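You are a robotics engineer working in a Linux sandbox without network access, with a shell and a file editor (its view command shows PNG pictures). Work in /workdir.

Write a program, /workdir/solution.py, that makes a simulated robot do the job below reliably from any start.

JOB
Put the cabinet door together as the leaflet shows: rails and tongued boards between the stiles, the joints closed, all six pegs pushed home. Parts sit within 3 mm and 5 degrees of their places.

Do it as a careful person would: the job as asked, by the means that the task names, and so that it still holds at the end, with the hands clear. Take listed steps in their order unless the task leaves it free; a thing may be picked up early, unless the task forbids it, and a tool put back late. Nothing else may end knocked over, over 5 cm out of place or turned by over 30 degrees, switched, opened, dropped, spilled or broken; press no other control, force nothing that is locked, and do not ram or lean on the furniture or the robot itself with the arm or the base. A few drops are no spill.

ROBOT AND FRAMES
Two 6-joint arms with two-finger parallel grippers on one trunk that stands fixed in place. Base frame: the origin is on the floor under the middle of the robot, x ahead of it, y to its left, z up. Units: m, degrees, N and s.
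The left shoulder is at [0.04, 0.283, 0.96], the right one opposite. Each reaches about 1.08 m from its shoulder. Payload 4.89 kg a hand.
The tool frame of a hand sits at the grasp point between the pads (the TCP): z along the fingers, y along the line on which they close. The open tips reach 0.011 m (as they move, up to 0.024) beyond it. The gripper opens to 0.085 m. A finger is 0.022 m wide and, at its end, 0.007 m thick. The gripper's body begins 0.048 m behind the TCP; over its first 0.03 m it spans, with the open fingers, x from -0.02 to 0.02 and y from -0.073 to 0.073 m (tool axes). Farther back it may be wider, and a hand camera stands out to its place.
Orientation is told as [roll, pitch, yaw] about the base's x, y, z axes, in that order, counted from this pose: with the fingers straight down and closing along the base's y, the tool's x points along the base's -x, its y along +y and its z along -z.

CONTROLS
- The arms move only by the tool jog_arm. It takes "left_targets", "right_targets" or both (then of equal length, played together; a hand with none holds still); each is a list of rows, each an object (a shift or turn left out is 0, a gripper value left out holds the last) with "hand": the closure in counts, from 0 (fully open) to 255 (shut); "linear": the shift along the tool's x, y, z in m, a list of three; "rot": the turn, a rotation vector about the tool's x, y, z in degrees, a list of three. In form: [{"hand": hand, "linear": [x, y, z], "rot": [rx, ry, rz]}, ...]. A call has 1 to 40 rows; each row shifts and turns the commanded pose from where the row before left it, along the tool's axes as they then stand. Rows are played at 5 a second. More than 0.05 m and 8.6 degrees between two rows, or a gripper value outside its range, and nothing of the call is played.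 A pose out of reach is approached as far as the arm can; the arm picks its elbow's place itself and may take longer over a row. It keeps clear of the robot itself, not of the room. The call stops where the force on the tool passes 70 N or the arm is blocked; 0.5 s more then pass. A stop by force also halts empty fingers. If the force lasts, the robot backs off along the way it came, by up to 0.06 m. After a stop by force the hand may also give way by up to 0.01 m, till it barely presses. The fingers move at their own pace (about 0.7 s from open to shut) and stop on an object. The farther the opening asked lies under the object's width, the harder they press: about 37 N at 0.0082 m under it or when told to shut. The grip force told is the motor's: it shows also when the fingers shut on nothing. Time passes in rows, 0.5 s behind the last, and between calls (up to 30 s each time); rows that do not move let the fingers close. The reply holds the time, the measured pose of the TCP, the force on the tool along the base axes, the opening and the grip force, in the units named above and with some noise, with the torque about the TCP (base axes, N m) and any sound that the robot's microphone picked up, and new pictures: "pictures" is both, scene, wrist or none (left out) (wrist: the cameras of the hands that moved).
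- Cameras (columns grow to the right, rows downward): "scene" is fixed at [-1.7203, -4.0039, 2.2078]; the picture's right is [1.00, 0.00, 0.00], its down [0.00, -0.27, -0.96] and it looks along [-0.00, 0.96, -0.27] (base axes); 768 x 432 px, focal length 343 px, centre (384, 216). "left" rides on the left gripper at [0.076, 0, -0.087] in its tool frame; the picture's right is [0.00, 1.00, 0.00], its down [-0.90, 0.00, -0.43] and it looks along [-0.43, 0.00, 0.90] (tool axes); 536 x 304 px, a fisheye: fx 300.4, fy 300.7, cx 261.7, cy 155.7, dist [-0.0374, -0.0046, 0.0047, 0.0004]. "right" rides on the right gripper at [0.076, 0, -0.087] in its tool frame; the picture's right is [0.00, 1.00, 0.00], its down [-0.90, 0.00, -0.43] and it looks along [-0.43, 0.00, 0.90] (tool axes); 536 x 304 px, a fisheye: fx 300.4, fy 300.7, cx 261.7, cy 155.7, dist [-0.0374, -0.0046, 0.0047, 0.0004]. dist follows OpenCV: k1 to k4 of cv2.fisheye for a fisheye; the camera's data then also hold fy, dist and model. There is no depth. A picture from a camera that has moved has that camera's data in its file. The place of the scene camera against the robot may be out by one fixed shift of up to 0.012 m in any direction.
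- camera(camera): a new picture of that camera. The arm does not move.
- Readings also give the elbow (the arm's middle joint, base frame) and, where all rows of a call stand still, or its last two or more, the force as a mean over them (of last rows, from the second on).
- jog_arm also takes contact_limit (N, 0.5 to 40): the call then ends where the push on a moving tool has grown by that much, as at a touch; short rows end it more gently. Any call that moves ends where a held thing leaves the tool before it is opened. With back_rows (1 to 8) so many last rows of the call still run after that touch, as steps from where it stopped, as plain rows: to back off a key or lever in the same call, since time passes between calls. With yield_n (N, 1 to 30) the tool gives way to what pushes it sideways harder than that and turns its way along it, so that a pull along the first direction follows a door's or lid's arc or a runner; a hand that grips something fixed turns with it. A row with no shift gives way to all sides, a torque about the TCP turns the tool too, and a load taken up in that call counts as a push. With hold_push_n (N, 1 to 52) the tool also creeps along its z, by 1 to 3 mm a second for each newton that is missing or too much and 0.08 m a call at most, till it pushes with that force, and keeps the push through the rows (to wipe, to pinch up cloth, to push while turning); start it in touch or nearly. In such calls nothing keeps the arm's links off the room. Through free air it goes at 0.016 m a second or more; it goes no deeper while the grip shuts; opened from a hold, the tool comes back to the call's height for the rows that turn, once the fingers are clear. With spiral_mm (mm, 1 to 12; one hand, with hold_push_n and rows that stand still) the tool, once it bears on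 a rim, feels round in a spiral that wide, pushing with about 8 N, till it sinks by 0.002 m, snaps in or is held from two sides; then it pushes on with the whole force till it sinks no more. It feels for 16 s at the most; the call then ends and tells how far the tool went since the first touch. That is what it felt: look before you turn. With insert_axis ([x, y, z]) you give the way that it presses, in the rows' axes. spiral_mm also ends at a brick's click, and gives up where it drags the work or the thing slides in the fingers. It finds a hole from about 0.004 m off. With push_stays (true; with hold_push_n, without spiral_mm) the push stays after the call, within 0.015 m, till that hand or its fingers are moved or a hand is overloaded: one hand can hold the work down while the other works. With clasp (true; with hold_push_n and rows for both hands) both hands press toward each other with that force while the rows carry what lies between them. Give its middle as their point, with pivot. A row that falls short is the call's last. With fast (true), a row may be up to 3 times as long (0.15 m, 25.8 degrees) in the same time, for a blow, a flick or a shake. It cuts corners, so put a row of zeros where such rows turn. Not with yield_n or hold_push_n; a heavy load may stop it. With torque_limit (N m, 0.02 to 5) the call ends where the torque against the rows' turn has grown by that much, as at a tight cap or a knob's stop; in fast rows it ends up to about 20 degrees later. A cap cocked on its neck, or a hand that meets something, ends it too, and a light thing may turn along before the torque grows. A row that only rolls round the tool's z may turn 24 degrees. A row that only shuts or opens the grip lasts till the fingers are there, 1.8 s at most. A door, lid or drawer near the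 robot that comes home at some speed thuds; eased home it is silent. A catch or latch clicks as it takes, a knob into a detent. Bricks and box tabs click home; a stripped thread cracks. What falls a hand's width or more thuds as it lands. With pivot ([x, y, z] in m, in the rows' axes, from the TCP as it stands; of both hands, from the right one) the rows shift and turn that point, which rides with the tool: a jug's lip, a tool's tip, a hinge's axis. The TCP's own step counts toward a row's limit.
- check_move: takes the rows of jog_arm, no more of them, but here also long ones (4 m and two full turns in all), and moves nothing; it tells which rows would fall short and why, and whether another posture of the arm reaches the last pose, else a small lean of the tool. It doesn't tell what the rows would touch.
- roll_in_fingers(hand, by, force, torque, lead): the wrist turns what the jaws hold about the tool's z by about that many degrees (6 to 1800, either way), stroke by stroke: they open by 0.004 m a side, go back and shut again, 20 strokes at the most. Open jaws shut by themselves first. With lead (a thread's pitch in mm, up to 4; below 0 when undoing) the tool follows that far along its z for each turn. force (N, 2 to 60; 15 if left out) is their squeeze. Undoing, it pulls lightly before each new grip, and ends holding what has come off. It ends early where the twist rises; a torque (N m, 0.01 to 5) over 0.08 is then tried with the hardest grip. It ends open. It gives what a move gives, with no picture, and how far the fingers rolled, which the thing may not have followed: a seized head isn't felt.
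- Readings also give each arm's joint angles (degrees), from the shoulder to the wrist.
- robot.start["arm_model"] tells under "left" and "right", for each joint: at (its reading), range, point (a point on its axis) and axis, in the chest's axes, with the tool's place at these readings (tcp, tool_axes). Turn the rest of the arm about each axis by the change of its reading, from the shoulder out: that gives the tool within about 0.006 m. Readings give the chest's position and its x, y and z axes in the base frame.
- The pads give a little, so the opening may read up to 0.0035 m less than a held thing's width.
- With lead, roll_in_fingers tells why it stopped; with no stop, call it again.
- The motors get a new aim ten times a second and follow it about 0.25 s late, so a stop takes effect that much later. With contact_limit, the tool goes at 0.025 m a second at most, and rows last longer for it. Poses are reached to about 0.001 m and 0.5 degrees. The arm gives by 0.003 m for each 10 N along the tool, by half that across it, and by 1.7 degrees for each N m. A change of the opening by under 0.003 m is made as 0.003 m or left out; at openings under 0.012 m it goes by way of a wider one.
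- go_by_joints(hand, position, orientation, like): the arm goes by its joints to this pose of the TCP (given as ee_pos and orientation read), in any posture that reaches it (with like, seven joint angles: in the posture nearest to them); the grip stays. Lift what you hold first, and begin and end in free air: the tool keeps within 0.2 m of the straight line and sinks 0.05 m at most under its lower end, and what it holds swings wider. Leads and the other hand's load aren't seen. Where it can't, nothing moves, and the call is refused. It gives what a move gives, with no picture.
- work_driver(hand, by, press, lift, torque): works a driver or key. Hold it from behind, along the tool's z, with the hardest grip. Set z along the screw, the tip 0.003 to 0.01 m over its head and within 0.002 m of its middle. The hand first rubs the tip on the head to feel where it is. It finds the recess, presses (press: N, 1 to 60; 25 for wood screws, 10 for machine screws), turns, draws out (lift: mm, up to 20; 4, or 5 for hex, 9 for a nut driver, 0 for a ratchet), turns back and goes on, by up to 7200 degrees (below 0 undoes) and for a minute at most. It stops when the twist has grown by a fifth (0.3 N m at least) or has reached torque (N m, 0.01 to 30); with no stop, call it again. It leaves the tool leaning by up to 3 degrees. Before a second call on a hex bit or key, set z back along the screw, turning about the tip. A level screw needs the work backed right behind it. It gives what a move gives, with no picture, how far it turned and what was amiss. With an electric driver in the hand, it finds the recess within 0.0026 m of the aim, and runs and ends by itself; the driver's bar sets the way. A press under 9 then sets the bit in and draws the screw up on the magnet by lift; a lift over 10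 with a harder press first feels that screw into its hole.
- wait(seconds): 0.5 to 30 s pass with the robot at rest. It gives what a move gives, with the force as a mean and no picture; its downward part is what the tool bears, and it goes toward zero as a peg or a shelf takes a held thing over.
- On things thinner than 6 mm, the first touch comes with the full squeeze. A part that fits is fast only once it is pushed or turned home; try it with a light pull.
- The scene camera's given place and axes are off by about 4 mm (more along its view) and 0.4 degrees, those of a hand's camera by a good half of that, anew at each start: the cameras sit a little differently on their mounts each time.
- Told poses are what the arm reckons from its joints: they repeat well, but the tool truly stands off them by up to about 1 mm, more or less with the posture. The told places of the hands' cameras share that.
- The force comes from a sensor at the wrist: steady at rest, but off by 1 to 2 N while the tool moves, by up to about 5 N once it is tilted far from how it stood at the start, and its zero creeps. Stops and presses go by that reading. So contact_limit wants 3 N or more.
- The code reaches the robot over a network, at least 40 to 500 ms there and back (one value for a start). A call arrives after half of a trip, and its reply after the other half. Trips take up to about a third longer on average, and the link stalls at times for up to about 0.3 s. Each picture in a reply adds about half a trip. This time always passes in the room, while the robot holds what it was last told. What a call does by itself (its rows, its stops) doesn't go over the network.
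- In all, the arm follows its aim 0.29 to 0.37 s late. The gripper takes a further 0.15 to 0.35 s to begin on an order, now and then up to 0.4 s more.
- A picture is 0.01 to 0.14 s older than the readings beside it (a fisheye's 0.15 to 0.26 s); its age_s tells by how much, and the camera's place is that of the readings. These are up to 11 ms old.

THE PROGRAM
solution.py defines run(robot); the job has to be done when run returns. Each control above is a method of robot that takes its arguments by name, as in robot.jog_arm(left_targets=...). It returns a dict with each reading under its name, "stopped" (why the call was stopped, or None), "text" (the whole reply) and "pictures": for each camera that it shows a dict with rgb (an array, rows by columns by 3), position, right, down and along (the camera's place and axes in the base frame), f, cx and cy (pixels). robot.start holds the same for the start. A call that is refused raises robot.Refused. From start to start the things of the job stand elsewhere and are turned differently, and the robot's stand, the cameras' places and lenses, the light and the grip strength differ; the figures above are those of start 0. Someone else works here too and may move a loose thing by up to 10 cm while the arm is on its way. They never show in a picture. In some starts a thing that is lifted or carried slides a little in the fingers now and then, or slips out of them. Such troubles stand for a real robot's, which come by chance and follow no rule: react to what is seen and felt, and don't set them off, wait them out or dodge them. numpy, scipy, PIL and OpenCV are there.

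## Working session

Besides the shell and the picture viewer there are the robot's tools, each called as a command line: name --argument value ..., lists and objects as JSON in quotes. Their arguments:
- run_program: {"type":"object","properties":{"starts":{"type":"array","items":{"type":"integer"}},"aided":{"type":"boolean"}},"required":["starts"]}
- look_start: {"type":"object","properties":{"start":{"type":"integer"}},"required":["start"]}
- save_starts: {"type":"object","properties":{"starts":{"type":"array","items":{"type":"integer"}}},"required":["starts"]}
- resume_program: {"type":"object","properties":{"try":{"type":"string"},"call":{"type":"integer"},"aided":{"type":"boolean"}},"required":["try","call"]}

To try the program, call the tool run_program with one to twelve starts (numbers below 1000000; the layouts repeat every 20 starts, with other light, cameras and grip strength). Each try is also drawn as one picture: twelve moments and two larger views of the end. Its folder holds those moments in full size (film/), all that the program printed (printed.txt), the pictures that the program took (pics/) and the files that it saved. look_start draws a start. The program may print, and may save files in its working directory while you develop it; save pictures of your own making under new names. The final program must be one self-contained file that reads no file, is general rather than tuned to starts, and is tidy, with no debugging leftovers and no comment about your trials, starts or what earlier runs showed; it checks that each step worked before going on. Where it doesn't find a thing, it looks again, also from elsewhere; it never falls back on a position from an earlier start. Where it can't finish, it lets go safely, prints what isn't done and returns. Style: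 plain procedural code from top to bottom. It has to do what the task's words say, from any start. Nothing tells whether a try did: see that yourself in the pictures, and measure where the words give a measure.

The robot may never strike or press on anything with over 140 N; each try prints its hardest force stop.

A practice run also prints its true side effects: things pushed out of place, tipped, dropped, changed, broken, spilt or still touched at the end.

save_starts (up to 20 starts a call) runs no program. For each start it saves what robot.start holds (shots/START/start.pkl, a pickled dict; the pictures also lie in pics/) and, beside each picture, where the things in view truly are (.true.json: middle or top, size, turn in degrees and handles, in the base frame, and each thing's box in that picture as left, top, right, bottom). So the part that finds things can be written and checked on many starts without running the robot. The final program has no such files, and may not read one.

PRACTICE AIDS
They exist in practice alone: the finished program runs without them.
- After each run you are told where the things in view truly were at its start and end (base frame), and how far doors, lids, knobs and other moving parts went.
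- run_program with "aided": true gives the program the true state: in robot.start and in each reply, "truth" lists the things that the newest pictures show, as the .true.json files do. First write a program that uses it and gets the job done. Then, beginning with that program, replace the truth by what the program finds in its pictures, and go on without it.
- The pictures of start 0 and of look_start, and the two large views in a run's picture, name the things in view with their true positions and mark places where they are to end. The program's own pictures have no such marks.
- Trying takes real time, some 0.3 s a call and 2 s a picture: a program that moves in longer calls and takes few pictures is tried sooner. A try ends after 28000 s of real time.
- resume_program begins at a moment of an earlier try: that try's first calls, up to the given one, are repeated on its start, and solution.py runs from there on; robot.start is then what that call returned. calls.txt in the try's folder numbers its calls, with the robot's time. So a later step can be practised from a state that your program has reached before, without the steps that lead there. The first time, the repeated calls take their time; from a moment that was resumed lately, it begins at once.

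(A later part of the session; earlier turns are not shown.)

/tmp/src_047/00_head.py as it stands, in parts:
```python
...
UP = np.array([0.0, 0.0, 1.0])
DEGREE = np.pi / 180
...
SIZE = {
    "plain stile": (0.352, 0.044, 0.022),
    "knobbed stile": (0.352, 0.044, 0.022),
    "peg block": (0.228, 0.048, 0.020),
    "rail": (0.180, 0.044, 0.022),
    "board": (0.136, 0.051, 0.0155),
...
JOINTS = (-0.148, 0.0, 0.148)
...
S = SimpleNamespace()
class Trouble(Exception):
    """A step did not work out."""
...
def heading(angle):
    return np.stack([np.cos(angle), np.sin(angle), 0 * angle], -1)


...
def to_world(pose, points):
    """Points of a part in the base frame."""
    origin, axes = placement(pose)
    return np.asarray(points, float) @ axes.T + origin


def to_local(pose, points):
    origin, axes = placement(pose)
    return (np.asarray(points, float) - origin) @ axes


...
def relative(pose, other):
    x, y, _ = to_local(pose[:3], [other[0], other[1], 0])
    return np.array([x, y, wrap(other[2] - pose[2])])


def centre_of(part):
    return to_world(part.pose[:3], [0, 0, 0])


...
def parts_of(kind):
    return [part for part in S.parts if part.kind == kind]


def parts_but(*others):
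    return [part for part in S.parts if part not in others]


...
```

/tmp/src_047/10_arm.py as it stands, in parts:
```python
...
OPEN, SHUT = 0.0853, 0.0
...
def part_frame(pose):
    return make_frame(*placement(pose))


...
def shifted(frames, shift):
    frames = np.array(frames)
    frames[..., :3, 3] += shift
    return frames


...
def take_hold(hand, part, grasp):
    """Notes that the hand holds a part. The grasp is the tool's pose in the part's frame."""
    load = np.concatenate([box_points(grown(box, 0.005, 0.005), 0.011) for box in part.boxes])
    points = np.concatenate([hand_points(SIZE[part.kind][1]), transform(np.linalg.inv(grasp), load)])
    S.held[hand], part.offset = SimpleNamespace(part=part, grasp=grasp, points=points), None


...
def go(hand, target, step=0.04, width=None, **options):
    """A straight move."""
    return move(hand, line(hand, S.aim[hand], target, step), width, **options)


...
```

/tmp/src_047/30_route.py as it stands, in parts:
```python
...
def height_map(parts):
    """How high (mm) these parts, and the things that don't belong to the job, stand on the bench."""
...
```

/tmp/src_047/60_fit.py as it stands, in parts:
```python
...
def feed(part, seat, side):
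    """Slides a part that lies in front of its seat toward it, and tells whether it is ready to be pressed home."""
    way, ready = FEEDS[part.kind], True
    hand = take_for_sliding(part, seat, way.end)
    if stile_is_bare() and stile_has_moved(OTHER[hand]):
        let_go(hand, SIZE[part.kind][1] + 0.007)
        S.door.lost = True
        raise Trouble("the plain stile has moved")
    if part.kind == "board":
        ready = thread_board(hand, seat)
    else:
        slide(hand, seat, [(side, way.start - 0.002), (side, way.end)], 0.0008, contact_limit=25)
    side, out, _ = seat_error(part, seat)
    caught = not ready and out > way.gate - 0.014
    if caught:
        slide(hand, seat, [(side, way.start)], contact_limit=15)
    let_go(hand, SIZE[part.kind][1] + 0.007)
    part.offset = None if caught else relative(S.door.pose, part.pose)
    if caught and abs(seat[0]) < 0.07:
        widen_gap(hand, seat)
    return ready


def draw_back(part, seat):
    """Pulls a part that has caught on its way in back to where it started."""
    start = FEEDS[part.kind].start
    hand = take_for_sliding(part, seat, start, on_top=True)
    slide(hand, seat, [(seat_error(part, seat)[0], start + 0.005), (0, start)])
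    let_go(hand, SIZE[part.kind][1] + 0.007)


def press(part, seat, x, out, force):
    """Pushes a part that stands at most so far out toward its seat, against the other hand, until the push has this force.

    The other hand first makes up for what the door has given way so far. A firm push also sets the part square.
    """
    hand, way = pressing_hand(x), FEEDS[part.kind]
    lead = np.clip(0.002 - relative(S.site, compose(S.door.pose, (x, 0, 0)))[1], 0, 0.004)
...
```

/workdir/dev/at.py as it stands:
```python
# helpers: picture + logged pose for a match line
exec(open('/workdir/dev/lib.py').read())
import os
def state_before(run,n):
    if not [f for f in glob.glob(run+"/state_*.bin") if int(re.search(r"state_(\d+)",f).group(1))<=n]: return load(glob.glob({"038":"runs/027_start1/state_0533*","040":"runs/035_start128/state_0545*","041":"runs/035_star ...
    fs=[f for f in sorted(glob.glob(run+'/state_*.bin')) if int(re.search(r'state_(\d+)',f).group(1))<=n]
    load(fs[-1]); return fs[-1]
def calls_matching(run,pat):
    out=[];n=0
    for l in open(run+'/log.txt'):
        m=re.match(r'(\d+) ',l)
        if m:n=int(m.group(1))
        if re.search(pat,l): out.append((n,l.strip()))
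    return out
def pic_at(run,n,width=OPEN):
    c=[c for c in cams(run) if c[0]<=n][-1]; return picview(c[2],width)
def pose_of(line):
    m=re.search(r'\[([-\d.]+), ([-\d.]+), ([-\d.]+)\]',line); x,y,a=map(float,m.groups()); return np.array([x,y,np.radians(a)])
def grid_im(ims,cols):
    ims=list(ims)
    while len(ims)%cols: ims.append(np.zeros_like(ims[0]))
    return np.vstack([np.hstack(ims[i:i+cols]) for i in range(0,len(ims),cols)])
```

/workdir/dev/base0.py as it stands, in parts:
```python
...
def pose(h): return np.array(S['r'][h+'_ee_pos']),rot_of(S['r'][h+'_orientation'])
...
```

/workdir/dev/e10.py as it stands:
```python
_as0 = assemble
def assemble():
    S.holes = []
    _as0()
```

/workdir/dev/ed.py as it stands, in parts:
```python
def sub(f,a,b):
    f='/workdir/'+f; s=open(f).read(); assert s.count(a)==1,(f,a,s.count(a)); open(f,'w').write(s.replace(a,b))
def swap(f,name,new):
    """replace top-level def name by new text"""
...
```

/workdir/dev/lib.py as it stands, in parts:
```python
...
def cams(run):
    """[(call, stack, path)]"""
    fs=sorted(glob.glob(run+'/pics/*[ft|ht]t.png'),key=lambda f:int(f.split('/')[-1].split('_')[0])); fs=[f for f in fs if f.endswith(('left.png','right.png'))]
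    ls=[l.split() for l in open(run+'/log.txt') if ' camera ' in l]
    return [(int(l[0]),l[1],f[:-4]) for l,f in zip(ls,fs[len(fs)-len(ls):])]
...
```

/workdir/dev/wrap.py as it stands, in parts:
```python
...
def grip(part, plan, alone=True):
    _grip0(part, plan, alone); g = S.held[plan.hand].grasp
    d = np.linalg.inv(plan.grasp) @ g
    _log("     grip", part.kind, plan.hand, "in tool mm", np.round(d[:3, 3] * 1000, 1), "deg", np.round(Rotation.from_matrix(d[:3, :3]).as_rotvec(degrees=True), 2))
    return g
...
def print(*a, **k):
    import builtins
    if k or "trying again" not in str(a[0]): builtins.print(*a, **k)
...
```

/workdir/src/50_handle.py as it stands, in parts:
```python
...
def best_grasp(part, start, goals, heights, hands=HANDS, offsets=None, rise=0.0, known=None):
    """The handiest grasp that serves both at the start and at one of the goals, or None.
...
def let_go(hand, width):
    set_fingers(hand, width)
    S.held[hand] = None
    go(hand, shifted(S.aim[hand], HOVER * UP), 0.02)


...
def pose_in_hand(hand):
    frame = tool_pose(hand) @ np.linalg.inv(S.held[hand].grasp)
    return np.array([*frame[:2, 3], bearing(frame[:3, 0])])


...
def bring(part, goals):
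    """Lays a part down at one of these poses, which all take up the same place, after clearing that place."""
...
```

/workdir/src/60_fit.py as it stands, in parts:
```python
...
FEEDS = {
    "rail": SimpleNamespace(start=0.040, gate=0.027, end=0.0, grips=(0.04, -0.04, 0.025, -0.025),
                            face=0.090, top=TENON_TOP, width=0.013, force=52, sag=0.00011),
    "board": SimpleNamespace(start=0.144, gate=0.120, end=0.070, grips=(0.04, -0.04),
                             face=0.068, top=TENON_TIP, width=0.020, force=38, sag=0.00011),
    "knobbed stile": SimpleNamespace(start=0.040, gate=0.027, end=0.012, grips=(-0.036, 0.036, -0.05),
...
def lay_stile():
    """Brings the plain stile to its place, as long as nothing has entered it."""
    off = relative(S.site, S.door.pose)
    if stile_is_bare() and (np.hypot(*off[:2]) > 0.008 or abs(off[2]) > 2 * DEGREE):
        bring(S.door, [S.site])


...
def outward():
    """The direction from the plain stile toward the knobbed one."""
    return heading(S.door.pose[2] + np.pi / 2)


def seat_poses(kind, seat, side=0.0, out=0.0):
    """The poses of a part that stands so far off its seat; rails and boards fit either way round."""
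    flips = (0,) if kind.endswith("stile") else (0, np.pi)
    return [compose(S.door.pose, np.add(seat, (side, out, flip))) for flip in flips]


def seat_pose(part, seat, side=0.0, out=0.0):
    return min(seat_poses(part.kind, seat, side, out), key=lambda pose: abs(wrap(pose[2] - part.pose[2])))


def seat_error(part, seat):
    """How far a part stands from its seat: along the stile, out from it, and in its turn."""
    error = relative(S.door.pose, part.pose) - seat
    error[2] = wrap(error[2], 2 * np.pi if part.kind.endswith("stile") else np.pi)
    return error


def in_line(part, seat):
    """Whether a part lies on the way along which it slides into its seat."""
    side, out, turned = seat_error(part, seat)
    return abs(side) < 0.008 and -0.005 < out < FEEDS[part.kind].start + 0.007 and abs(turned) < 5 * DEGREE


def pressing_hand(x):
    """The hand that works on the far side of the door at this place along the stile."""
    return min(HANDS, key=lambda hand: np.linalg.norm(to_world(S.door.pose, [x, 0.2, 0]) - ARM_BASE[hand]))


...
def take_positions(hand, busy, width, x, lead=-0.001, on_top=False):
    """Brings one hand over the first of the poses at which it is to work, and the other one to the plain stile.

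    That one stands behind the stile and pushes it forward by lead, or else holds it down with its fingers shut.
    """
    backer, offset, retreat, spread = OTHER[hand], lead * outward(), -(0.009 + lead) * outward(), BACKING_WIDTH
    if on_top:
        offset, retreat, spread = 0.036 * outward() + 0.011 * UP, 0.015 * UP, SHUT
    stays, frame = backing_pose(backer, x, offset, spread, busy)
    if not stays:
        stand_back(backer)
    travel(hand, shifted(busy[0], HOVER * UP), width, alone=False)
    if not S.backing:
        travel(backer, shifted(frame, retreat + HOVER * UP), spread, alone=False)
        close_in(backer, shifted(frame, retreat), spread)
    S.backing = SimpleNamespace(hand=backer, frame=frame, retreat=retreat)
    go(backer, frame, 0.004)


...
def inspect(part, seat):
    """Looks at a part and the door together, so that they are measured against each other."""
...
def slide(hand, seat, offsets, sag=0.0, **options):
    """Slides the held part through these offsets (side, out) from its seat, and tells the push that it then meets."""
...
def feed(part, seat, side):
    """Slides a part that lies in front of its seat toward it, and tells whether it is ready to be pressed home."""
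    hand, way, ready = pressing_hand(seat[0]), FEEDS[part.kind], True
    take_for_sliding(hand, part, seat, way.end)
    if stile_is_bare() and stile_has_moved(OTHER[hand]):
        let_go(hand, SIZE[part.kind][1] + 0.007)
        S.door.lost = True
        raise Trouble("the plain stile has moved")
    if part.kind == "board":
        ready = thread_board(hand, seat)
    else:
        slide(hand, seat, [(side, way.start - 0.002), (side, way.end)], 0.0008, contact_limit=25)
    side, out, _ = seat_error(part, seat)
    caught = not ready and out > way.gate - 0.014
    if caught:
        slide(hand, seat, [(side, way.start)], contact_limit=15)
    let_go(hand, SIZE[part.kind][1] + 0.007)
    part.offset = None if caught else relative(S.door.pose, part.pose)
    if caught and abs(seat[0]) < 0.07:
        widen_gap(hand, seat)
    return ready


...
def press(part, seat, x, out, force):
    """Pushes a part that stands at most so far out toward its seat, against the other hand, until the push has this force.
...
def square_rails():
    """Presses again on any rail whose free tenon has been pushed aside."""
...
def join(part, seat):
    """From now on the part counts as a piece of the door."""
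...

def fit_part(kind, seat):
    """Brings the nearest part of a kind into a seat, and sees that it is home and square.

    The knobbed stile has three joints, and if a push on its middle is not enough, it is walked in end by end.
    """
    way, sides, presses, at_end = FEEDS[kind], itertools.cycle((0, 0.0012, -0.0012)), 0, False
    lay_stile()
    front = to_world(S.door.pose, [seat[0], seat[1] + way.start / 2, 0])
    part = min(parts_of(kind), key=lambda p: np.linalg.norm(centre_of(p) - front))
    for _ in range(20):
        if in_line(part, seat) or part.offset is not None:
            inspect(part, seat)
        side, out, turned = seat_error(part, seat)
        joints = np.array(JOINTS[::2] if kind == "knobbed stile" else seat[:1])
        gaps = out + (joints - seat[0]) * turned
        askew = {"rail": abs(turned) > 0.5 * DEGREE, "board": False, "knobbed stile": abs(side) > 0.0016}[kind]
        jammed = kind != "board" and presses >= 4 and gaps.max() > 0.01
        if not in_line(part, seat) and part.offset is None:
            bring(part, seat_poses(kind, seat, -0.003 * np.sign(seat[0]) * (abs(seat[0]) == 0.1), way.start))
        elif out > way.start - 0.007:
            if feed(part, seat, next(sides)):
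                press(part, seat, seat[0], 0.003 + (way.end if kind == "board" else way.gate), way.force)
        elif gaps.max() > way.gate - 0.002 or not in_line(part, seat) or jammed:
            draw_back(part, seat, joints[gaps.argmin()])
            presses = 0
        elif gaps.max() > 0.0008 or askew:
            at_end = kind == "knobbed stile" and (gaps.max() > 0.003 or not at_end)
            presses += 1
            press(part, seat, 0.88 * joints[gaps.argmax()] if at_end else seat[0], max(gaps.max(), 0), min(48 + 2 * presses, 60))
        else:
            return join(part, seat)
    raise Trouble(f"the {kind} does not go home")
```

resume_program --try "047_start202" --call 539 --aided true

```text
start 202: the program ran to its end; ended at 1241 s after 47 calls; force stops 0; side effects: none; picture: runs/049_start202/film.png
truly, at the start (base frame, m): plain door stile middle [0.873, -0.094, 0.751], turned -108.0 degrees; knobbed door stile middle [0.704, -0.134, 0.764], turned -92.0 degrees; door rail middle [0.868, 0.127, 0.751], turned -91.0 degrees; door rail middle [0.944, 0.201, 0.751], turned -91.0 degrees; door rail middle [0.838, 0.318, 0.751], turned 55.0 degrees; tongued board middle [0.741, -0.358, 0.749], turned -91.0 degrees; tongued board middle [0.728, -0.44, 0.749], turned -101.0 degrees; tongued board middle [0.923, -0.324, 0.749], turned -93.0 degrees; tongued board middle [0.978, -0.467, 0.749], turned -126.0 degrees; door peg middle [0.691, 0.291, 0.768], turned -84.0 degrees; door peg middle [0.695, 0.254, 0.768], turned -84.0 degrees; door peg middle [0.699, 0.216, 0.768], turned -84.0 degrees; door peg middle [0.703, 0.178, 0.768], turned -84.0 degrees; door peg middle [0.707, 0.14, 0.768], turned -84.0 degrees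; door peg middle [0.71, 0.102, 0.768], turned -84.0 degrees; peg block middle [0.701, 0.197, 0.75], turned -84.0 degrees
truly, at the end (base frame, m): plain door stile middle [0.647, -0.122, 0.751], turned 88.0 degrees; knobbed door stile middle [0.836, -0.13, 0.764], turned 86.0 degrees; door rail middle [0.734, 0.024, 0.751], turned -91.0 degrees; door rail middle [0.729, -0.124, 0.751], turned -92.0 degrees; door rail middle [0.725, -0.272, 0.751], turned 88.0 degrees; tongued board middle [0.726, -0.224, 0.749], turned -92.0 degrees; tongued board middle [0.732, -0.024, 0.749], turned -91.0 degrees; tongued board middle [0.728, -0.173, 0.749], turned 88.0 degrees; tongued board middle [0.731, -0.077, 0.749], turned -92.0 degrees; door peg middle [0.691, 0.291, 0.768], turned -84.0 degrees; door peg middle [0.695, 0.254, 0.768], turned -84.0 degrees; door peg middle [0.699, 0.216, 0.768], turned -84.0 degrees; door peg middle [0.703, 0.178, 0.768], turned -84.0 degrees; door peg middle [0.707, 0.14, 0.768], turned -84.0 degrees; door peg middle [0.71, 0.102, 0.768], turned -84.0 degrees; peg block middle [0.701, 0.197, 0.75], turned -84.0 degrees
Stopped: no grasp to slide the knobbed stile. Not fitted: 1 x knobbed stile
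calls 586 real 48
```

```bash
cd /workdir && grep -vE "camera|follow|match update peg" runs/049_start202/log.txt | head -60 | cut -c1-190
```

```text
     match relocate plain stile [0.647, -0.1221, -91.7149] 0.99 0.69 (0.1 -0.0 0.3)
     tenons -0.9/0.3 0.1/0.1 0.7/0.2 door [ 1.9 -2.4 -1.7]
     match relocate knobbed stile [0.8356, -0.1306, 86.3404] 1.00 0.51 (-0.6 0.4 0.3)
     seat_error fit_part knobbed stile 0 side 2.8 out 24.6 turn -1.95
  !! TROUBLE attempt>fit_part>draw_back>take_for_sliding no grasp to slide the knobbed stile
     match update plain stile [0.6471, -0.1221, -91.7634] 1.00 0.72 (0.1 0.1 0.2)
     match update knobbed stile [0.8356, -0.1308, 86.3287] 1.00 0.70 (-0.8 0.3 0.3)
     match relocate plain stile [0.6472, -0.1219, -91.7525] 1.00 0.68 (-0.1 0.2 0.2)
     tenons -0.9/0.2 0.1/0.2 0.6/0.2 door [ 1.8 -2.2 -1.8]
     match relocate knobbed stile [0.8358, -0.1305, 86.3205] 1.00 0.52 (-0.5 0.2 0.3)
     seat_error fit_part knobbed stile 0 side 2.8 out 24.6 turn -1.92
  !! TROUBLE attempt>fit_part>draw_back>take_for_sliding no grasp to slide the knobbed stile
     match update plain stile [0.647, -0.1224, -91.7476] 1.00 0.72 (0.4 -0.0 0.3)
     match update knobbed stile [0.8355, -0.1311, 86.338] 1.00 0.71 (-1.1 0.4 0.3)
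     match relocate plain stile [0.647, -0.1221, -91.7271] 0.99 0.68 (0.1 -0.0 0.3)
     tenons -0.8/0.1 0.1/0.2 0.6/-0.0 door [ 1.9 -2.4 -1.7]
     match relocate knobbed stile [0.8355, -0.1306, 86.3356] 1.00 0.52 (-0.6 0.4 0.3)
     seat_error fit_part knobbed stile 0 side 2.7 out 24.6 turn -1.93
  !! TROUBLE attempt>fit_part>draw_back>take_for_sliding no grasp to slide the knobbed stile
     match update plain stile [0.6471, -0.1221, -91.7442] 1.00 0.71 (0.1 0.1 0.3)
     match update knobbed stile [0.8357, -0.1307, 86.3393] 1.00 0.70 (-0.7 0.3 0.3)
     match relocate plain stile [0.6472, -0.1221, -91.7058] 0.99 0.68 (0.1 0.2 0.3)
     tenons -0.9/0.3 0.1/0.1 0.8/0.3 door [ 2.  -2.2 -1.7]
     match relocate knobbed stile [0.8358, -0.1307, 86.3485] 1.00 0.51 (-0.7 0.1 0.3)
     seat_error fit_part knobbed stile 0 side 2.9 out 24.8 turn -1.93
  !! TROUBLE attempt>fit_part>draw_back>take_for_sliding no grasp to slide the knobbed stile
     match update plain stile [0.6469, -0.1222, -91.7405] 1.00 0.71 (0.2 -0.1 0.3)
     match update knobbed stile [0.8354, -0.1308, 86.3226] 1.00 0.70 (-0.9 0.6 0.3)
     match relocate plain stile [0.6473, -0.1219, -91.7538] 0.99 0.68 (-0.1 0.3 0.2)
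     tenons -0.7/0.1 0.1/0.1 0.5/-0.0 door [ 1.8 -2.1 -1.8]
     match relocate knobbed stile [0.8358, -0.1304, 86.3304] 1.00 0.51 (-0.4 0.2 0.3)
     seat_error fit_part knobbed stile 0 side 2.6 out 24.5 turn -1.92
  !! TROUBLE attempt>fit_part>draw_back>take_for_sliding no grasp to slide the knobbed stile
     match update plain stile [0.647, -0.122, -91.7582] 1.00 0.72 (0.0 0.0 0.2)
     match update knobbed stile [0.8355, -0.1307, 86.3442] 1.00 0.71 (-0.7 0.4 0.3)
     match relocate plain stile [0.6472, -0.122, -91.7495] 0.99 0.68 (-0.0 0.2 0.3)
     tenons -0.8/0.1 0.1/0.1 0.5/-0.0 door [ 1.9 -2.2 -1.7]
     match relocate knobbed stile [0.8357, -0.1305, 86.3361] 1.00 0.52 (-0.5 0.3 0.3)
     seat_error fit_part knobbed stile 0 side 2.7 out 24.5 turn -1.93
  !! TROUBLE attempt>fit_part>draw_back>take_for_sliding no grasp to slide the knobbed stile
     match update plain stile [0.647, -0.1221, -91.7649] 1.00 0.72 (0.1 -0.0 0.2)
     match update knobbed stile [0.8355, -0.1307, 86.3185] 1.00 0.71 (-0.8 0.4 0.3)
     match relocate plain stile [0.6472, -0.1221, -91.73] 0.99 0.68 (0.1 0.2 0.3)
     tenons -1.1/0.2 0.1/0.1 0.8/0.0 door [ 1.9 -2.1 -1.7]
     match relocate knobbed stile [0.8359, -0.1307, 86.341] 1.00 0.51 (-0.7 0.1 0.3)
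     seat_error fit_part knobbed stile 0 side 2.9 out 24.8 turn -1.94
  !! TROUBLE attempt>fit_part>draw_back>take_for_sliding no grasp to slide the knobbed stile
     match update plain stile [0.6469, -0.122, -91.7561] 1.00 0.71 (-0.0 -0.1 0.2)
     match update knobbed stile [0.8354, -0.1306, 86.3087] 1.00 0.70 (-0.7 0.6 0.3)
     match relocate plain stile [0.647, -0.122, -91.7183] 0.99 0.69 (-0.0 -0.0 0.3)
     tenons -0.8/0.3 0.1/0.1 0.7/0.2 door [ 1.8 -2.4 -1.7]
     match relocate knobbed stile [0.8356, -0.1305, 86.3553] 1.00 0.51 (-0.5 0.3 0.4)
     seat_error fit_part knobbed stile 0 side 2.8 out 24.6 turn -1.92
  !! TROUBLE attempt>fit_part>draw_back>take_for_sliding no grasp to slide the knobbed stile
     match update plain stile [0.6473, -0.122, -91.7562] 0.99 0.72 (-0.0 0.3 0.2)
     match update knobbed stile [0.8359, -0.1307, 86.3112] 1.00 0.69 (-0.7 0.1 0.3)
     match relocate plain stile [0.6471, -0.122, -91.7324] 1.00 0.69 (0.0 0.1 0.3)
     tenons -0.9/0.2 0.2/0.1 0.6/0.1 door [ 1.9 -2.3 -1.7]
     match relocate knobbed stile [0.8357, -0.1306, 86.326] 1.00 0.51 (-0.6 0.2 0.3)
     seat_error fit_part knobbed stile 0 side 2.9 out 24.7 turn -1.95
```

```bash
cd /workdir && python3 - <<'E'
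exec(open('/workdir/dev/ed.py').read())
swap('src/60_fit.py','take_for_sliding','''
def take_for_sliding(part, seat, out, on_top=False, rise=0.0):
    """Grips a part that is to slide until it stands so far out from its seat, with the other hand at the door.

    The gripping hand's close views don't overrule how part and door have been measured against each other.
    """
    hand, way, goal = pressing_hand(seat[0]), FEEDS[part.kind], seat_pose(part, seat, 0, out)
    grips = tuple(g for g in way.grips if g * heading(goal[2]) @ outward() > -0.01)
    plan = best_grasp(part, part.pose, [goal], height_map(parts_but(part, S.door)), [hand], grips, rise)
    if not plan:
        raise Trouble(f"no grasp to slide the {part.kind}")
    busy = [part_frame(pose) @ plan.grasp for pose in (part.pose, goal)]
    take_positions(hand, busy, OPEN, to_local(S.door.pose, busy[1][:3, 3])[0], on_top=on_top)
    door, before, plan.widths = S.door.pose, part.pose, np.minimum(plan.widths, SIZE[part.kind][1] + 0.015)
    grip(part, plan, alone=False)
    S.door.pose, lengthwise = door, relative(before, part.pose)[0]
    if abs(lengthwise) < 0.004:
        take_hold(hand, part, shifted(S.held[hand].grasp, [lengthwise, 0, 0]))
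    return hand
''')
sub('src/60_fit.py','''    hand, way, ready = pressing_hand(seat[0]), FEEDS[part.kind], True
    take_for_sliding(hand, part, seat, way.end)
''','''    way, ready = FEEDS[part.kind], True
    hand = take_for_sliding(part, seat, way.end)
''')
swap('src/60_fit.py','draw_back','''
def draw_back(part, seat):
    """Pulls back a part that has caught on its way in, while the other hand holds the door down.

    The knobbed stile is taken above the boards, and drawn so far that the rails can be set square again.
    """
    closing = part.kind == "knobbed stile"
    out = FEEDS[part.kind].start + 0.045 * closing
    hand = take_for_sliding(part, seat, out, on_top=True, rise=0.012 * closing)
    slide(hand, seat, [(seat_error(part, seat)[0], out + 0.005), (0, out)])
    let_go(hand, SIZE[part.kind][1] + 0.007)
    if closing:
        square_rails()
''')
sub('src/60_fit.py','draw_back(part, seat, joints[gaps.argmin()])','draw_back(part, seat)')
sub('src/60_fit.py','0.036 * outward() + 0.011 * UP, 0.015 * UP, SHUT','0.036 * outward() + 0.006 * UP, 0.02 * UP, SHUT')
E
python3 dev/build.py dev dev/e10.py runs/047_start202/state_0539_x.bin
```

```text
2207 lines
```

resume_program --try "047_start202" --call 539 --aided true

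```text
start 202: the program ran to its end; ended at 2051 s after 356 calls; force stops 0; side effects: none; picture: runs/050_start202/film.png
truly, at the start (base frame, m): plain door stile middle [0.873, -0.094, 0.751], turned -108.0 degrees; knobbed door stile middle [0.704, -0.134, 0.764], turned -92.0 degrees; door rail middle [0.868, 0.127, 0.751], turned -91.0 degrees; door rail middle [0.944, 0.201, 0.751], turned -91.0 degrees; door rail middle [0.838, 0.318, 0.751], turned 55.0 degrees; tongued board middle [0.741, -0.358, 0.749], turned -91.0 degrees; tongued board middle [0.728, -0.44, 0.749], turned -101.0 degrees; tongued board middle [0.923, -0.324, 0.749], turned -93.0 degrees; tongued board middle [0.978, -0.467, 0.749], turned -126.0 degrees; door peg middle [0.691, 0.291, 0.768], turned -84.0 degrees; door peg middle [0.695, 0.254, 0.768], turned -84.0 degrees; door peg middle [0.699, 0.216, 0.768], turned -84.0 degrees; door peg middle [0.703, 0.178, 0.768], turned -84.0 degrees; door peg middle [0.707, 0.14, 0.768], turned -84.0 degrees; door peg middle [0.71, 0.102, 0.768], turned -84.0 degrees; peg block middle [0.701, 0.197, 0.75], turned -84.0 degrees
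truly, at the end (base frame, m): plain door stile middle [0.782, -0.115, 0.751], turned 82.0 degrees; knobbed door stile middle [0.967, -0.137, 0.766], turned 86.0 degrees; door rail middle [0.886, 0.021, 0.752], turned -97.0 degrees; door rail middle [0.876, -0.127, 0.752], turned -97.0 degrees; door rail middle [0.868, -0.279, 0.76], turned 87.0 degrees; tongued board middle [0.849, -0.226, 0.749], turned -98.0 degrees; tongued board middle [0.878, -0.027, 0.749], turned -97.0 degrees; tongued board middle [0.856, -0.175, 0.749], turned 82.0 degrees; tongued board middle [0.871, -0.078, 0.75], turned -97.0 degrees; door peg middle [0.691, 0.291, 0.768], turned -84.0 degrees; door peg middle [0.695, 0.254, 0.768], turned -84.0 degrees; door peg middle [0.699, 0.216, 0.768], turned -84.0 degrees; door peg middle [0.703, 0.178, 0.768], turned -84.0 degrees; door peg middle [0.707, 0.14, 0.768], turned -84.0 degrees; door peg middle [0.71, 0.102, 0.768], turned -84.0 degrees; peg block middle [0.701, 0.197, 0.75], turned -84.0 degrees
Stopped: the fingers landed on something. Not fitted: 1 x knobbed stile
calls 895 real 917
```

```bash
cd /workdir && grep -E "TROUBLE|seat_err|tenons|slide|take_positions [LR]|stand_back|grip knob|>press " runs/050_start202/log.txt | head -34 | cut -c1-200
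```

```text
     tenons -0.9/0.3 0.1/0.1 0.7/0.2 door [ 1.9 -2.4 -1.7]
     seat_error fit_part knobbed stile 0 side 2.8 out 24.6 turn -1.95
546 t=1201 fit_part>draw_back>take_for_sliding>take_positions L 6  [0.6414, -0.1579, 0.788] [0.1, -20.3, -1.9] F [-5.6, 6.0, 23.4] w 0.0 g26  
     match grip knobbed stile [0.8359, -0.13, 86.2593] 1.00 0.18 (-0.0 0.1 0.3)
     grip knobbed stile right in tool mm [ 0.  -0.1  0. ] deg [ 0.    0.2  -0.04]
553 t=1216 attempt>fit_part>draw_back>slide R 20  [0.8951, -0.1651, 0.7767] [0.2, 0.2, 88.5] F [0.9, -1.3, -0.4] w 0.0439 g36 ('oF', [5.7, 0.8, 21.1], 0.788) 
556 t=1222 travel>park>way_to>stand_back L 8  [0.6413, -0.157, 0.8707] [0.2, -20.1, -1.9] F [-0.1, 0.2, -0.5] w 0.0 g30  
     tenons -0.8/0.1 0.2/-0.0 -0.7/0.4 door [ 2.4 -0.5 -1.1]
564 t=1245 draw_back>square_rails>press>take_positions L 4  [0.6099, -0.2533, 0.7627] [0.1, -26.9, -1.0] F [-2.4, -0.5, -1.0] w 0.0704   
  !! TROUBLE draw_back>square_rails>press>close_in the fingers landed on something
568 t=1253 attempt>attempt>free_hands>stand_back L 8  [0.598, -0.2533, 0.8377] [0.1, -26.9, -1.0] F [0.6, 0.9, -0.2] w 0.0704   
     seat_error fit_part knobbed stile 0 side 6.0 out 80.8 turn -0.81
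     match grip knobbed stile [0.8951, -0.1304, 88.7364] 1.00 0.16 (-0.4 -0.1 -0.3)
     grip knobbed stile right in tool mm [ 0.8 -0.1  0. ] deg [-0.   -0.3  -0.06]
     tenons -0.6/-0.0 0.4/-0.3 3.3/0.0 door [ 1.6 -3.5 -2.4]
     seat_error fit_part knobbed stile 0 side -5.7 out 44.9 turn 2.25
590 t=1303 fit_part>feed>take_for_sliding>take_positions L 2  [0.6035, -0.1561, 0.7625] [0.1, -26.8, -2.4] F [-0.9, 0.9, -0.5] w 0.0704   
     match grip knobbed stile [0.8548, -0.1246, 89.6191] 1.00 0.16 (0.4 0.2 -0.4)
     grip knobbed stile right in tool mm [ 0.9 -0.3  0. ] deg [ 0.2  -0.1  -0.08]
597 t=1316 attempt>fit_part>feed>slide R 11 {'contact_limit': 25} [0.8358, -0.1675, 0.7655] [-0.5, -0.1, 88.4] F [0.6, -2.1, 0.4] w 0.0439 g36  ["stopped in row 11 (right hand): the force on the tool 
600 t=1323 fit_part>press>take_positions>stand_back L 11  [0.5964, -0.1552, 0.8373] [0.1, -26.9, -2.3] F [-0.6, 0.9, -0.2] w 0.0704   
606 t=1342 attempt>fit_part>press>take_positions L 4  [0.6109, -0.1207, 0.7634] [-0.2, -19.8, -2.8] F [-3.6, 0.3, -0.9] w 0.0704   
609 t=1350 attempt>attempt>fit_part>press R 5  [0.8698, -0.1327, 0.7686] [-0.1, -1.5, -2.3] F [29.4, -3.1, -2.2] w 0.0167  ('oF', [-29.9, 2.5, 1.1], 0.7618) 
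610 t=1352 attempt>attempt>fit_part>press R 4  [0.8608, -0.1339, 0.7687] [-0.2, -2.4, -2.0] F [49.0, -5.7, 3.2] w 0.0167 g1 ('oF', [-41.6, 5.1, 3.2], 0.7614) 
611 t=1354 attempt>attempt>fit_part>press R 11  [0.886, -0.1319, 0.7679] [-0.1, 0.1, -2.8] F [0.1, -0.7, -1.2] w 0.0164   ['stopped in row 8 (left hand): the held thing left the tool; the commanded po
613 t=1358 travel>park>way_to>stand_back L 8  [0.5987, -0.1201, 0.8376] [-0.1, -19.8, -2.7] F [0.0, 0.8, 0.0] w 0.0697   
     tenons 1.8/0.0 -0.4/-0.0 3.9/-0.0 door [ 0.1 -0.4 -2.8]
     seat_error fit_part knobbed stile 0 side -4.0 out 30.0 turn 3.86
621 t=1381 fit_part>draw_back>take_for_sliding>take_positions L 6  [0.6426, -0.156, 0.788] [-0.1, -20.4, -2.9] F [-4.1, 4.8, 19.8] w 0.0 g26  
     match grip knobbed stile [0.8431, -0.1248, 90.9862] 1.00 0.18 (0.2 -0.1 -0.0)
     grip knobbed stile right in tool mm [0.1 0.1 0. ] deg [0.2  0.1  0.19]
628 t=1396 attempt>fit_part>draw_back>slide R 18  [0.8951, -0.1681, 0.7772] [-0.3, 0.3, 87.0] F [0.6, -0.7, -0.7] w 0.0439 g36 ('oF', [-4.1, 5.3, 20.2], 0.788) 
631 t=1403 travel>park>way_to>stand_back L 8  [0.6426, -0.1558, 0.872] [-0.1, -20.1, -2.9] F [0.1, 0.7, -0.5] w 0.0 g21  
     tenons 1.6/-0.1 -0.1/-0.1 0.5/-2.7 door [ 0.2 -0.4 -2.9]
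```

```bash
cd /workdir && awk '$1>=553 && $1<=590 || (f && $1 !~ /^[0-9]/) {f=($1>=553&&$1<=590)||($1 !~ /^[0-9]/); print} $1>590 && $1 ~ /^[0-9]/{exit}' runs/050_start202/log.txt | grep -v "peg block" | cut -c1-190 | head -50; python3 - <<'E'
exec(open('/workdir/dev/at.py').read())
cm=cams('/workdir/runs/050_start202')
ims=[cv2.resize(cv2.imread(c[2]+'.png')[::-1,::-1],None,fx=1.5,fy=1.5) for c in cm if c[0]>556][:6]
print([c[0] for c in cm if c[0]>556][:6])
cv2.imwrite('/tmp/a.png',grid_im(ims,2))
E
```

```text
553 t=1216 attempt>fit_part>draw_back>slide R 20  [0.8951, -0.1651, 0.7767] [0.2, 0.2, 88.5] F [0.9, -1.3, -0.4] w 0.0439 g36 ('oF', [5.7, 0.8, 21.1], 0.788) 
554 t=1217 fit_part>draw_back>let_go>set_fingers R 1  [0.8945, -0.165, 0.7782] [0.2, 0.2, 88.5] F [0.4, -1.4, -1.0] w 0.0504  ('oF', [5.9, 0.3, 21.1], 0.788) 
555 t=1219 attempt>fit_part>draw_back>let_go R 4  [0.8946, -0.1648, 0.8528] [0.2, 0.2, 88.5] F [0.7, -1.4, -1.1] w 0.0504  ('oF', [6.2, 0.1, 21.1], 0.788) 
556 t=1222 travel>park>way_to>stand_back L 8  [0.6413, -0.157, 0.8707] [0.2, -20.1, -1.9] F [-0.1, 0.2, -0.5] w 0.0 g30  
557 t=1226 views_of>travel>park>follow L 17  [0.4796, 0.3705, 1.0003] [-0.1, -0.3, -0.1] F [0.3, 0.3, -0.7] w 0.0851   
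558 t=1230 square_rails>views_of>travel>follow R 16  [0.7338, -0.1246, 0.8931] [-0.2, 0.1, 0.2] F [0.7, -1.4, -0.6] w 0.0851   
559 draw_back>square_rails>views_of>take_view camera right
     relocate weak plain stile 0.75 (0.5 -0.1 -0.1)
     tenons -0.8/0.1 0.2/-0.0 -0.7/0.4 door [ 2.4 -0.5 -1.1]
560 t=1233 press>take_positions>travel>follow R 8  [0.8416, -0.2734, 0.8422] [-0.1, 0.1, -0.9] F [0.1, -1.0, -0.1] w 0.014   
561 t=1238 press>take_positions>travel>follow L 20  [0.5984, -0.2534, 0.837] [0.1, -26.9, -1.0] F [-0.1, 0.7, -1.0] w 0.0704   
562 t=1239 press>take_positions>close_in>set_fingers L 1  [0.5984, -0.2533, 0.8371] [0.1, -26.9, -1.0] F [0.0, 0.9, -0.5] w 0.0704   
563 t=1243 square_rails>press>take_positions>close_in L 15 {'contact_limit': 7} [0.5982, -0.2531, 0.7627] [0.1, -26.9, -1.0] F [-0.5, 0.2, -0.8] w 0.0704   
564 t=1245 draw_back>square_rails>press>take_positions L 4  [0.6099, -0.2533, 0.7627] [0.1, -26.9, -1.0] F [-2.4, -0.5, -1.0] w 0.0704   
565 t=1246 square_rails>press>close_in>set_fingers R 1  [0.8416, -0.2731, 0.8422] [-0.1, 0.1, -0.9] F [-0.5, -0.7, -0.3] w 0.014   
566 t=1249 draw_back>square_rails>press>close_in R 15 {'contact_limit': 7} [0.8417, -0.2733, 0.7862] [-0.1, 0.1, -0.9] F [0.3, -1.0, 0.3] w 0.014   ["stopped in row 14 (right hand): the forc
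567 t=1250 draw_back>square_rails>press>close_in R 2  [0.841, -0.2732, 0.843] [0.0, 0.1, -1.4] F [0.4, -0.9, -1.1] w 0.014   
  !! TROUBLE draw_back>square_rails>press>close_in the fingers landed on something
568 t=1253 attempt>attempt>free_hands>stand_back L 8  [0.598, -0.2533, 0.8377] [0.1, -26.9, -1.0] F [0.6, 0.9, -0.2] w 0.0704   
569 t=1258 views_of>travel>park>follow L 19  [0.479, 0.3696, 1.0008] [0.0, -0.1, -0.1] F [-0.1, -0.3, -0.2] w 0.0851   
570 t=1260 attempt>views_of>travel>follow R 6  [0.8367, -0.2726, 0.9526] [0.0, 0.2, -0.1] F [0.6, -1.2, -0.6] w 0.0851   
571 attempt>attempt>views_of>take_view camera right
     match update plain stile [0.6505, -0.1235, -90.3388] 0.67 0.62 (0.5 -0.5 -0.3)
     match update knobbed stile [0.8952, -0.131, 88.8473] 1.00 0.96 (-1.0 0.8 -0.2)
     seat_error fit_part knobbed stile 0 side 6.0 out 80.8 turn -0.81
572 t=1264 grip>hover_over>travel>follow R 16  [0.8947, -0.161, 0.8409] [0.1, 0.2, 88.8] F [-0.4, -1.0, -0.2] w 0.0851   
573 grip>hover_over>look_here>take_view camera right
     match update knobbed stile [0.8956, -0.1307, 88.7612] 1.00 0.46 (-0.7 0.4 -0.2)
574 t=1266 grip>grip>close_in>set_fingers R 1  [0.8947, -0.1611, 0.8411] [0.0, -0.3, 88.8] F [-0.3, -0.9, -0.8] w 0.0684   
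575 t=1270 carry>grip>grip>close_in R 16 {'contact_limit': 7} [0.8945, -0.1612, 0.766] [0.1, -0.3, 88.8] F [-0.1, -1.0, -0.6] w 0.0684   
576 t=1273 carry>grip>grip>set_fingers R 1  [0.8945, -0.1612, 0.7662] [0.0, -0.3, 88.8] F [0.3, -1.6, -0.7] w 0.0439 g36  
577 carry>grip>grip>take_view camera right
     match grip knobbed stile [0.8951, -0.1304, 88.7364] 1.00 0.16 (-0.4 -0.1 -0.3)
     grip knobbed stile right in tool mm [ 0.8 -0.1  0. ] deg [-0.   -0.3  -0.06]
578 t=1276 carry>lay_down>travel>follow R 9  [0.8546, -0.1559, 0.7907] [0.1, -0.1, 89.9] F [1.2, -1.1, -3.4] w 0.0439 g37  
579 t=1278 bring>carry>carry>lay_down R 9 {'contact_limit': 9} [0.8543, -0.1557, 0.7663] [0.0, -0.4, 89.5] F [0.1, -0.7, -1.9] w 0.0439 g37  
580 t=1280 carry>lay_down>let_go>set_fingers R 1  [0.8544, -0.1556, 0.7663] [0.0, -0.3, 89.5] F [-0.2, -1.1, -0.5] w 0.0684   
581 t=1282 carry>carry>lay_down>let_go R 4  [0.854, -0.1562, 0.8406] [0.0, -0.3, 89.5] F [0.2, -0.6, -1.0] w 0.0684   
582 t=1283 carry>carry>lay_down>set_fingers R 1  [0.8541, -0.1562, 0.8405] [0.0, -0.3, 89.5] F [0.1, -0.8, -1.1] w 0.0851   
583 carry>lay_down>look_here>take_view camera right
     match update knobbed stile [0.8545, -0.1252, 89.624] 0.99 0.46 (-0.2 0.5 -0.4)
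     match update plain stile [0.6459, -0.122, -92.5587] 0.99 0.39 (1.1 -0.1 0.4)
584 t=1287 inspect>views_of>travel>follow R 16  [0.7495, -0.1271, 0.8932] [0.2, -0.1, 0.1] F [0.1, -1.1, -0.5] w 0.0851   
585 fit_part>inspect>views_of>take_view camera right
     relocate weak plain stile 0.71 (0.7 -0.1 0.6)
     tenons -0.6/-0.0 0.4/-0.3 3.3/0.0 door [ 1.6 -3.5 -2.4]
     match relocate knobbed stile [0.8545, -0.1253, 89.7097] 1.00 0.47 (-0.3 0.5 -0.3)
     seat_error fit_part knobbed stile 0 side -5.7 out 44.9 turn 2.25
586 t=1292 take_for_sliding>take_positions>travel>follow R 16  [0.8534, -0.1616, 0.8406] [-0.3, 0.0, 89.7] F [0.3, -0.7, -0.6] w 0.0851   
587 t=1297 take_for_sliding>take_positions>travel>follow L 18  [0.5961, -0.1552, 0.8375] [0.1, -26.8, -2.4] F [-0.4, 0.9, -0.4] w 0.0704   
[559, 571, 573, 577, 583, 585]
```

View /tmp/a.png

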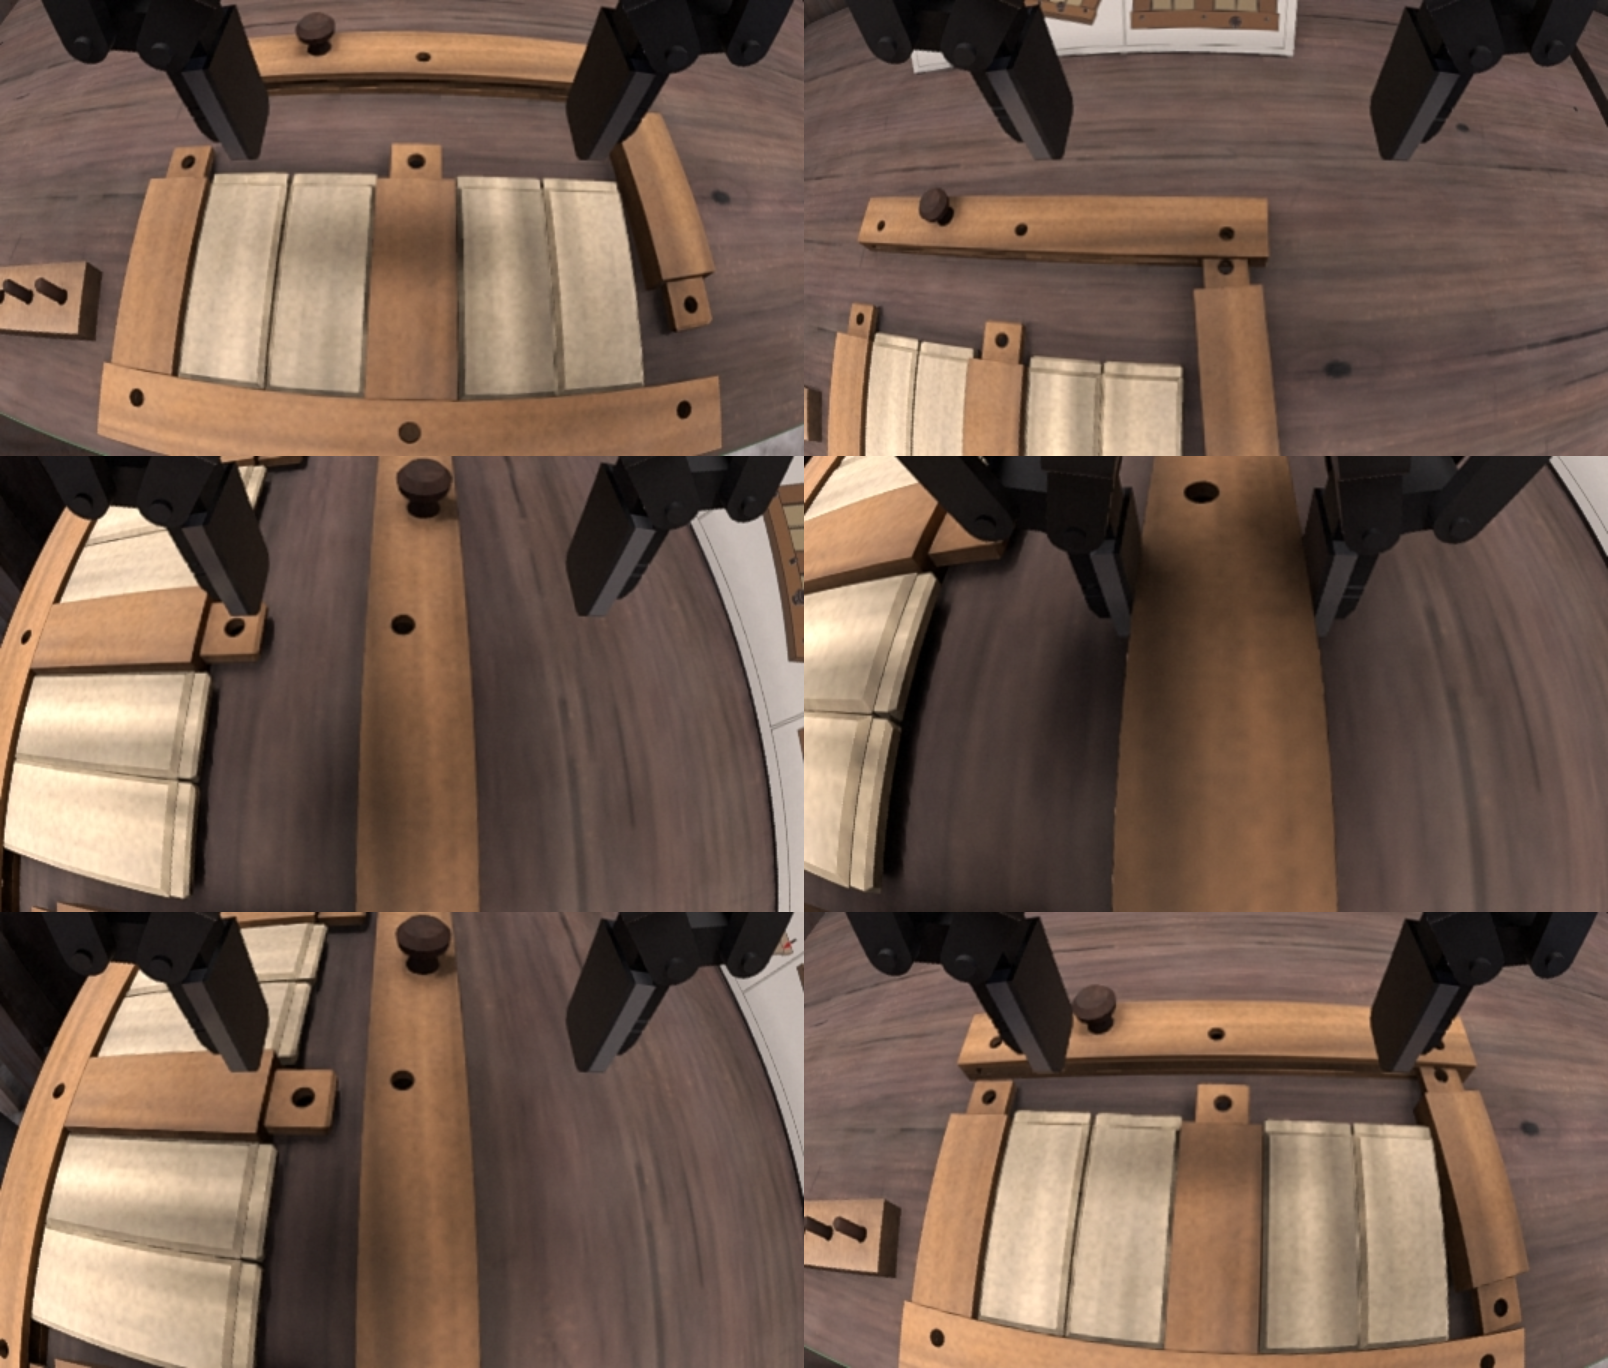

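```bash
cd /workdir && python3 - <<'E'
exec(open('/workdir/dev/ed.py').read())
swap('src/60_fit.py','draw_back','''
def draw_back(part, seat):
    """Pulls a rail or a board that has caught on its way in back to where it started."""
    start = FEEDS[part.kind].start
    hand = take_for_sliding(part, seat, start, on_top=True)
    slide(hand, seat, [(seat_error(part, seat)[0], start + 0.005), (0, start)])
    let_go(hand, SIZE[part.kind][1] + 0.007)


def shift_stile(part, seat, side):
    """Frees the knobbed stile from a tenon's corner by shifting it along its length, as a pull would draw rails out with it."""
    hand = take_for_sliding(part, seat, seat_error(part, seat)[1], on_top=True, rise=0.012)
    for _ in range(4):
        part.pose = pose_in_hand(hand)
        mouth = to_local(S.door.pose, to_world(part.pose, [0, SIZE[part.kind][1] / 2, 0]))
        go(hand, shifted(S.aim[hand], (side - mouth[0]) * heading(S.door.pose[2])), 0.002)
    let_go(hand, SIZE[part.kind][1] + 0.007)
''')
swap('src/60_fit.py','fit_part','''
def fit_part(kind, seat):
    """Brings the nearest part of a kind into a seat, and sees that it is home and square.

    The knobbed stile has three joints, and if a push on its middle is not enough, it is walked in end by end.
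    """
    way, sides, presses, at_end = FEEDS[kind], itertools.cycle((0, 0, 0.0012, -0.0012)), 0, False
    lay_stile()
    front = to_world(S.door.pose, [seat[0], seat[1] + way.start / 2, 0])
    part = min(parts_of(kind), key=lambda p: np.linalg.norm(centre_of(p) - front))
    for _ in range(20):
        if in_line(part, seat) or part.offset is not None:
            inspect(part, seat)
        side, out, turned = seat_error(part, seat)
        joints = np.array(JOINTS[::2] if kind == "knobbed stile" else seat[:1])
        gaps = out + (joints - seat[0]) * turned
        askew = {"rail": abs(turned) > 0.5 * DEGREE, "board": False, "knobbed stile": abs(side) > 0.0016}[kind]
        jammed = kind != "board" and presses >= 3 and gaps.max() > 0.01
        if not in_line(part, seat) and part.offset is None:
            bring(part, seat_poses(kind, seat, -0.003 * np.sign(seat[0]) * (abs(seat[0]) == 0.1), way.start))
        elif out > way.start - 0.007:
            if feed(part, seat, next(sides)):
                press(part, seat, seat[0], 0.003 + (way.end if kind == "board" else way.gate), way.force)
        elif gaps.max() > way.gate - 0.002 or not in_line(part, seat) or jammed:
            presses = 0
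            if kind == "knobbed stile":
                shift_stile(part, seat, next(sides))
                press(part, seat, 0.88 * joints[gaps.argmax()], gaps.max(), 30)
            else:
                draw_back(part, seat)
        elif gaps.max() > 0.0008 or askew:
            presses, at_end = presses + 1, kind == "knobbed stile" and (gaps.max() > 0.003 or not at_end)
            press(part, seat, 0.88 * joints[gaps.argmax()] if at_end else seat[0], max(gaps.max(), 0), min(48 + 2 * presses, 60))
        else:
            return join(part, seat)
    raise Trouble(f"the {kind} does not go home")
''')
E
python3 dev/build.py dev dev/e10.py runs/047_start202/state_0539_x.bin
```

```text
2214 lines
```

resume_program --try "047_start202" --call 539 --aided true

```text
start 202: the program ran to its end; ended at 1306 s after 54 calls; force stops 0; side effects: none; picture: runs/051_start202/film.png
truly, at the start (base frame, m): plain door stile middle [0.873, -0.094, 0.751], turned -108.0 degrees; knobbed door stile middle [0.704, -0.134, 0.764], turned -92.0 degrees; door rail middle [0.868, 0.127, 0.751], turned -91.0 degrees; door rail middle [0.944, 0.201, 0.751], turned -91.0 degrees; door rail middle [0.838, 0.318, 0.751], turned 55.0 degrees; tongued board middle [0.741, -0.358, 0.749], turned -91.0 degrees; tongued board middle [0.728, -0.44, 0.749], turned -101.0 degrees; tongued board middle [0.923, -0.324, 0.749], turned -93.0 degrees; tongued board middle [0.978, -0.467, 0.749], turned -126.0 degrees; door peg middle [0.691, 0.291, 0.768], turned -84.0 degrees; door peg middle [0.695, 0.254, 0.768], turned -84.0 degrees; door peg middle [0.699, 0.216, 0.768], turned -84.0 degrees; door peg middle [0.703, 0.178, 0.768], turned -84.0 degrees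; door peg middle [0.707, 0.14, 0.768], turned -84.0 degrees; door peg middle [0.71, 0.102, 0.768], turned -84.0 degrees; peg block middle [0.701, 0.197, 0.75], turned -84.0 degrees
truly, at the end (base frame, m): plain door stile middle [0.648, -0.12, 0.751], turned 88.0 degrees; knobbed door stile middle [0.812, -0.125, 0.764], turned 88.0 degrees; door rail middle [0.735, 0.025, 0.751], turned -92.0 degrees; door rail middle [0.73, -0.123, 0.751], turned -92.0 degrees; door rail middle [0.725, -0.271, 0.751], turned 88.0 degrees; tongued board middle [0.727, -0.222, 0.749], turned -91.0 degrees; tongued board middle [0.733, -0.023, 0.749], turned -92.0 degrees; tongued board middle [0.728, -0.171, 0.749], turned 89.0 degrees; tongued board middle [0.731, -0.075, 0.749], turned -91.0 degrees; door peg middle [0.691, 0.291, 0.768], turned -84.0 degrees; door peg middle [0.695, 0.254, 0.768], turned -84.0 degrees; door peg middle [0.699, 0.216, 0.768], turned -84.0 degrees; door peg middle [0.703, 0.178, 0.768], turned -84.0 degrees; door peg middle [0.707, 0.14, 0.768], turned -84.0 degrees; door peg middle [0.71, 0.102, 0.768], turned -84.0 degrees; peg block middle [0.701, 0.197, 0.75], turned -84.0 degrees
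The door is together, and all six pegs are home.
calls 593 real 166
```

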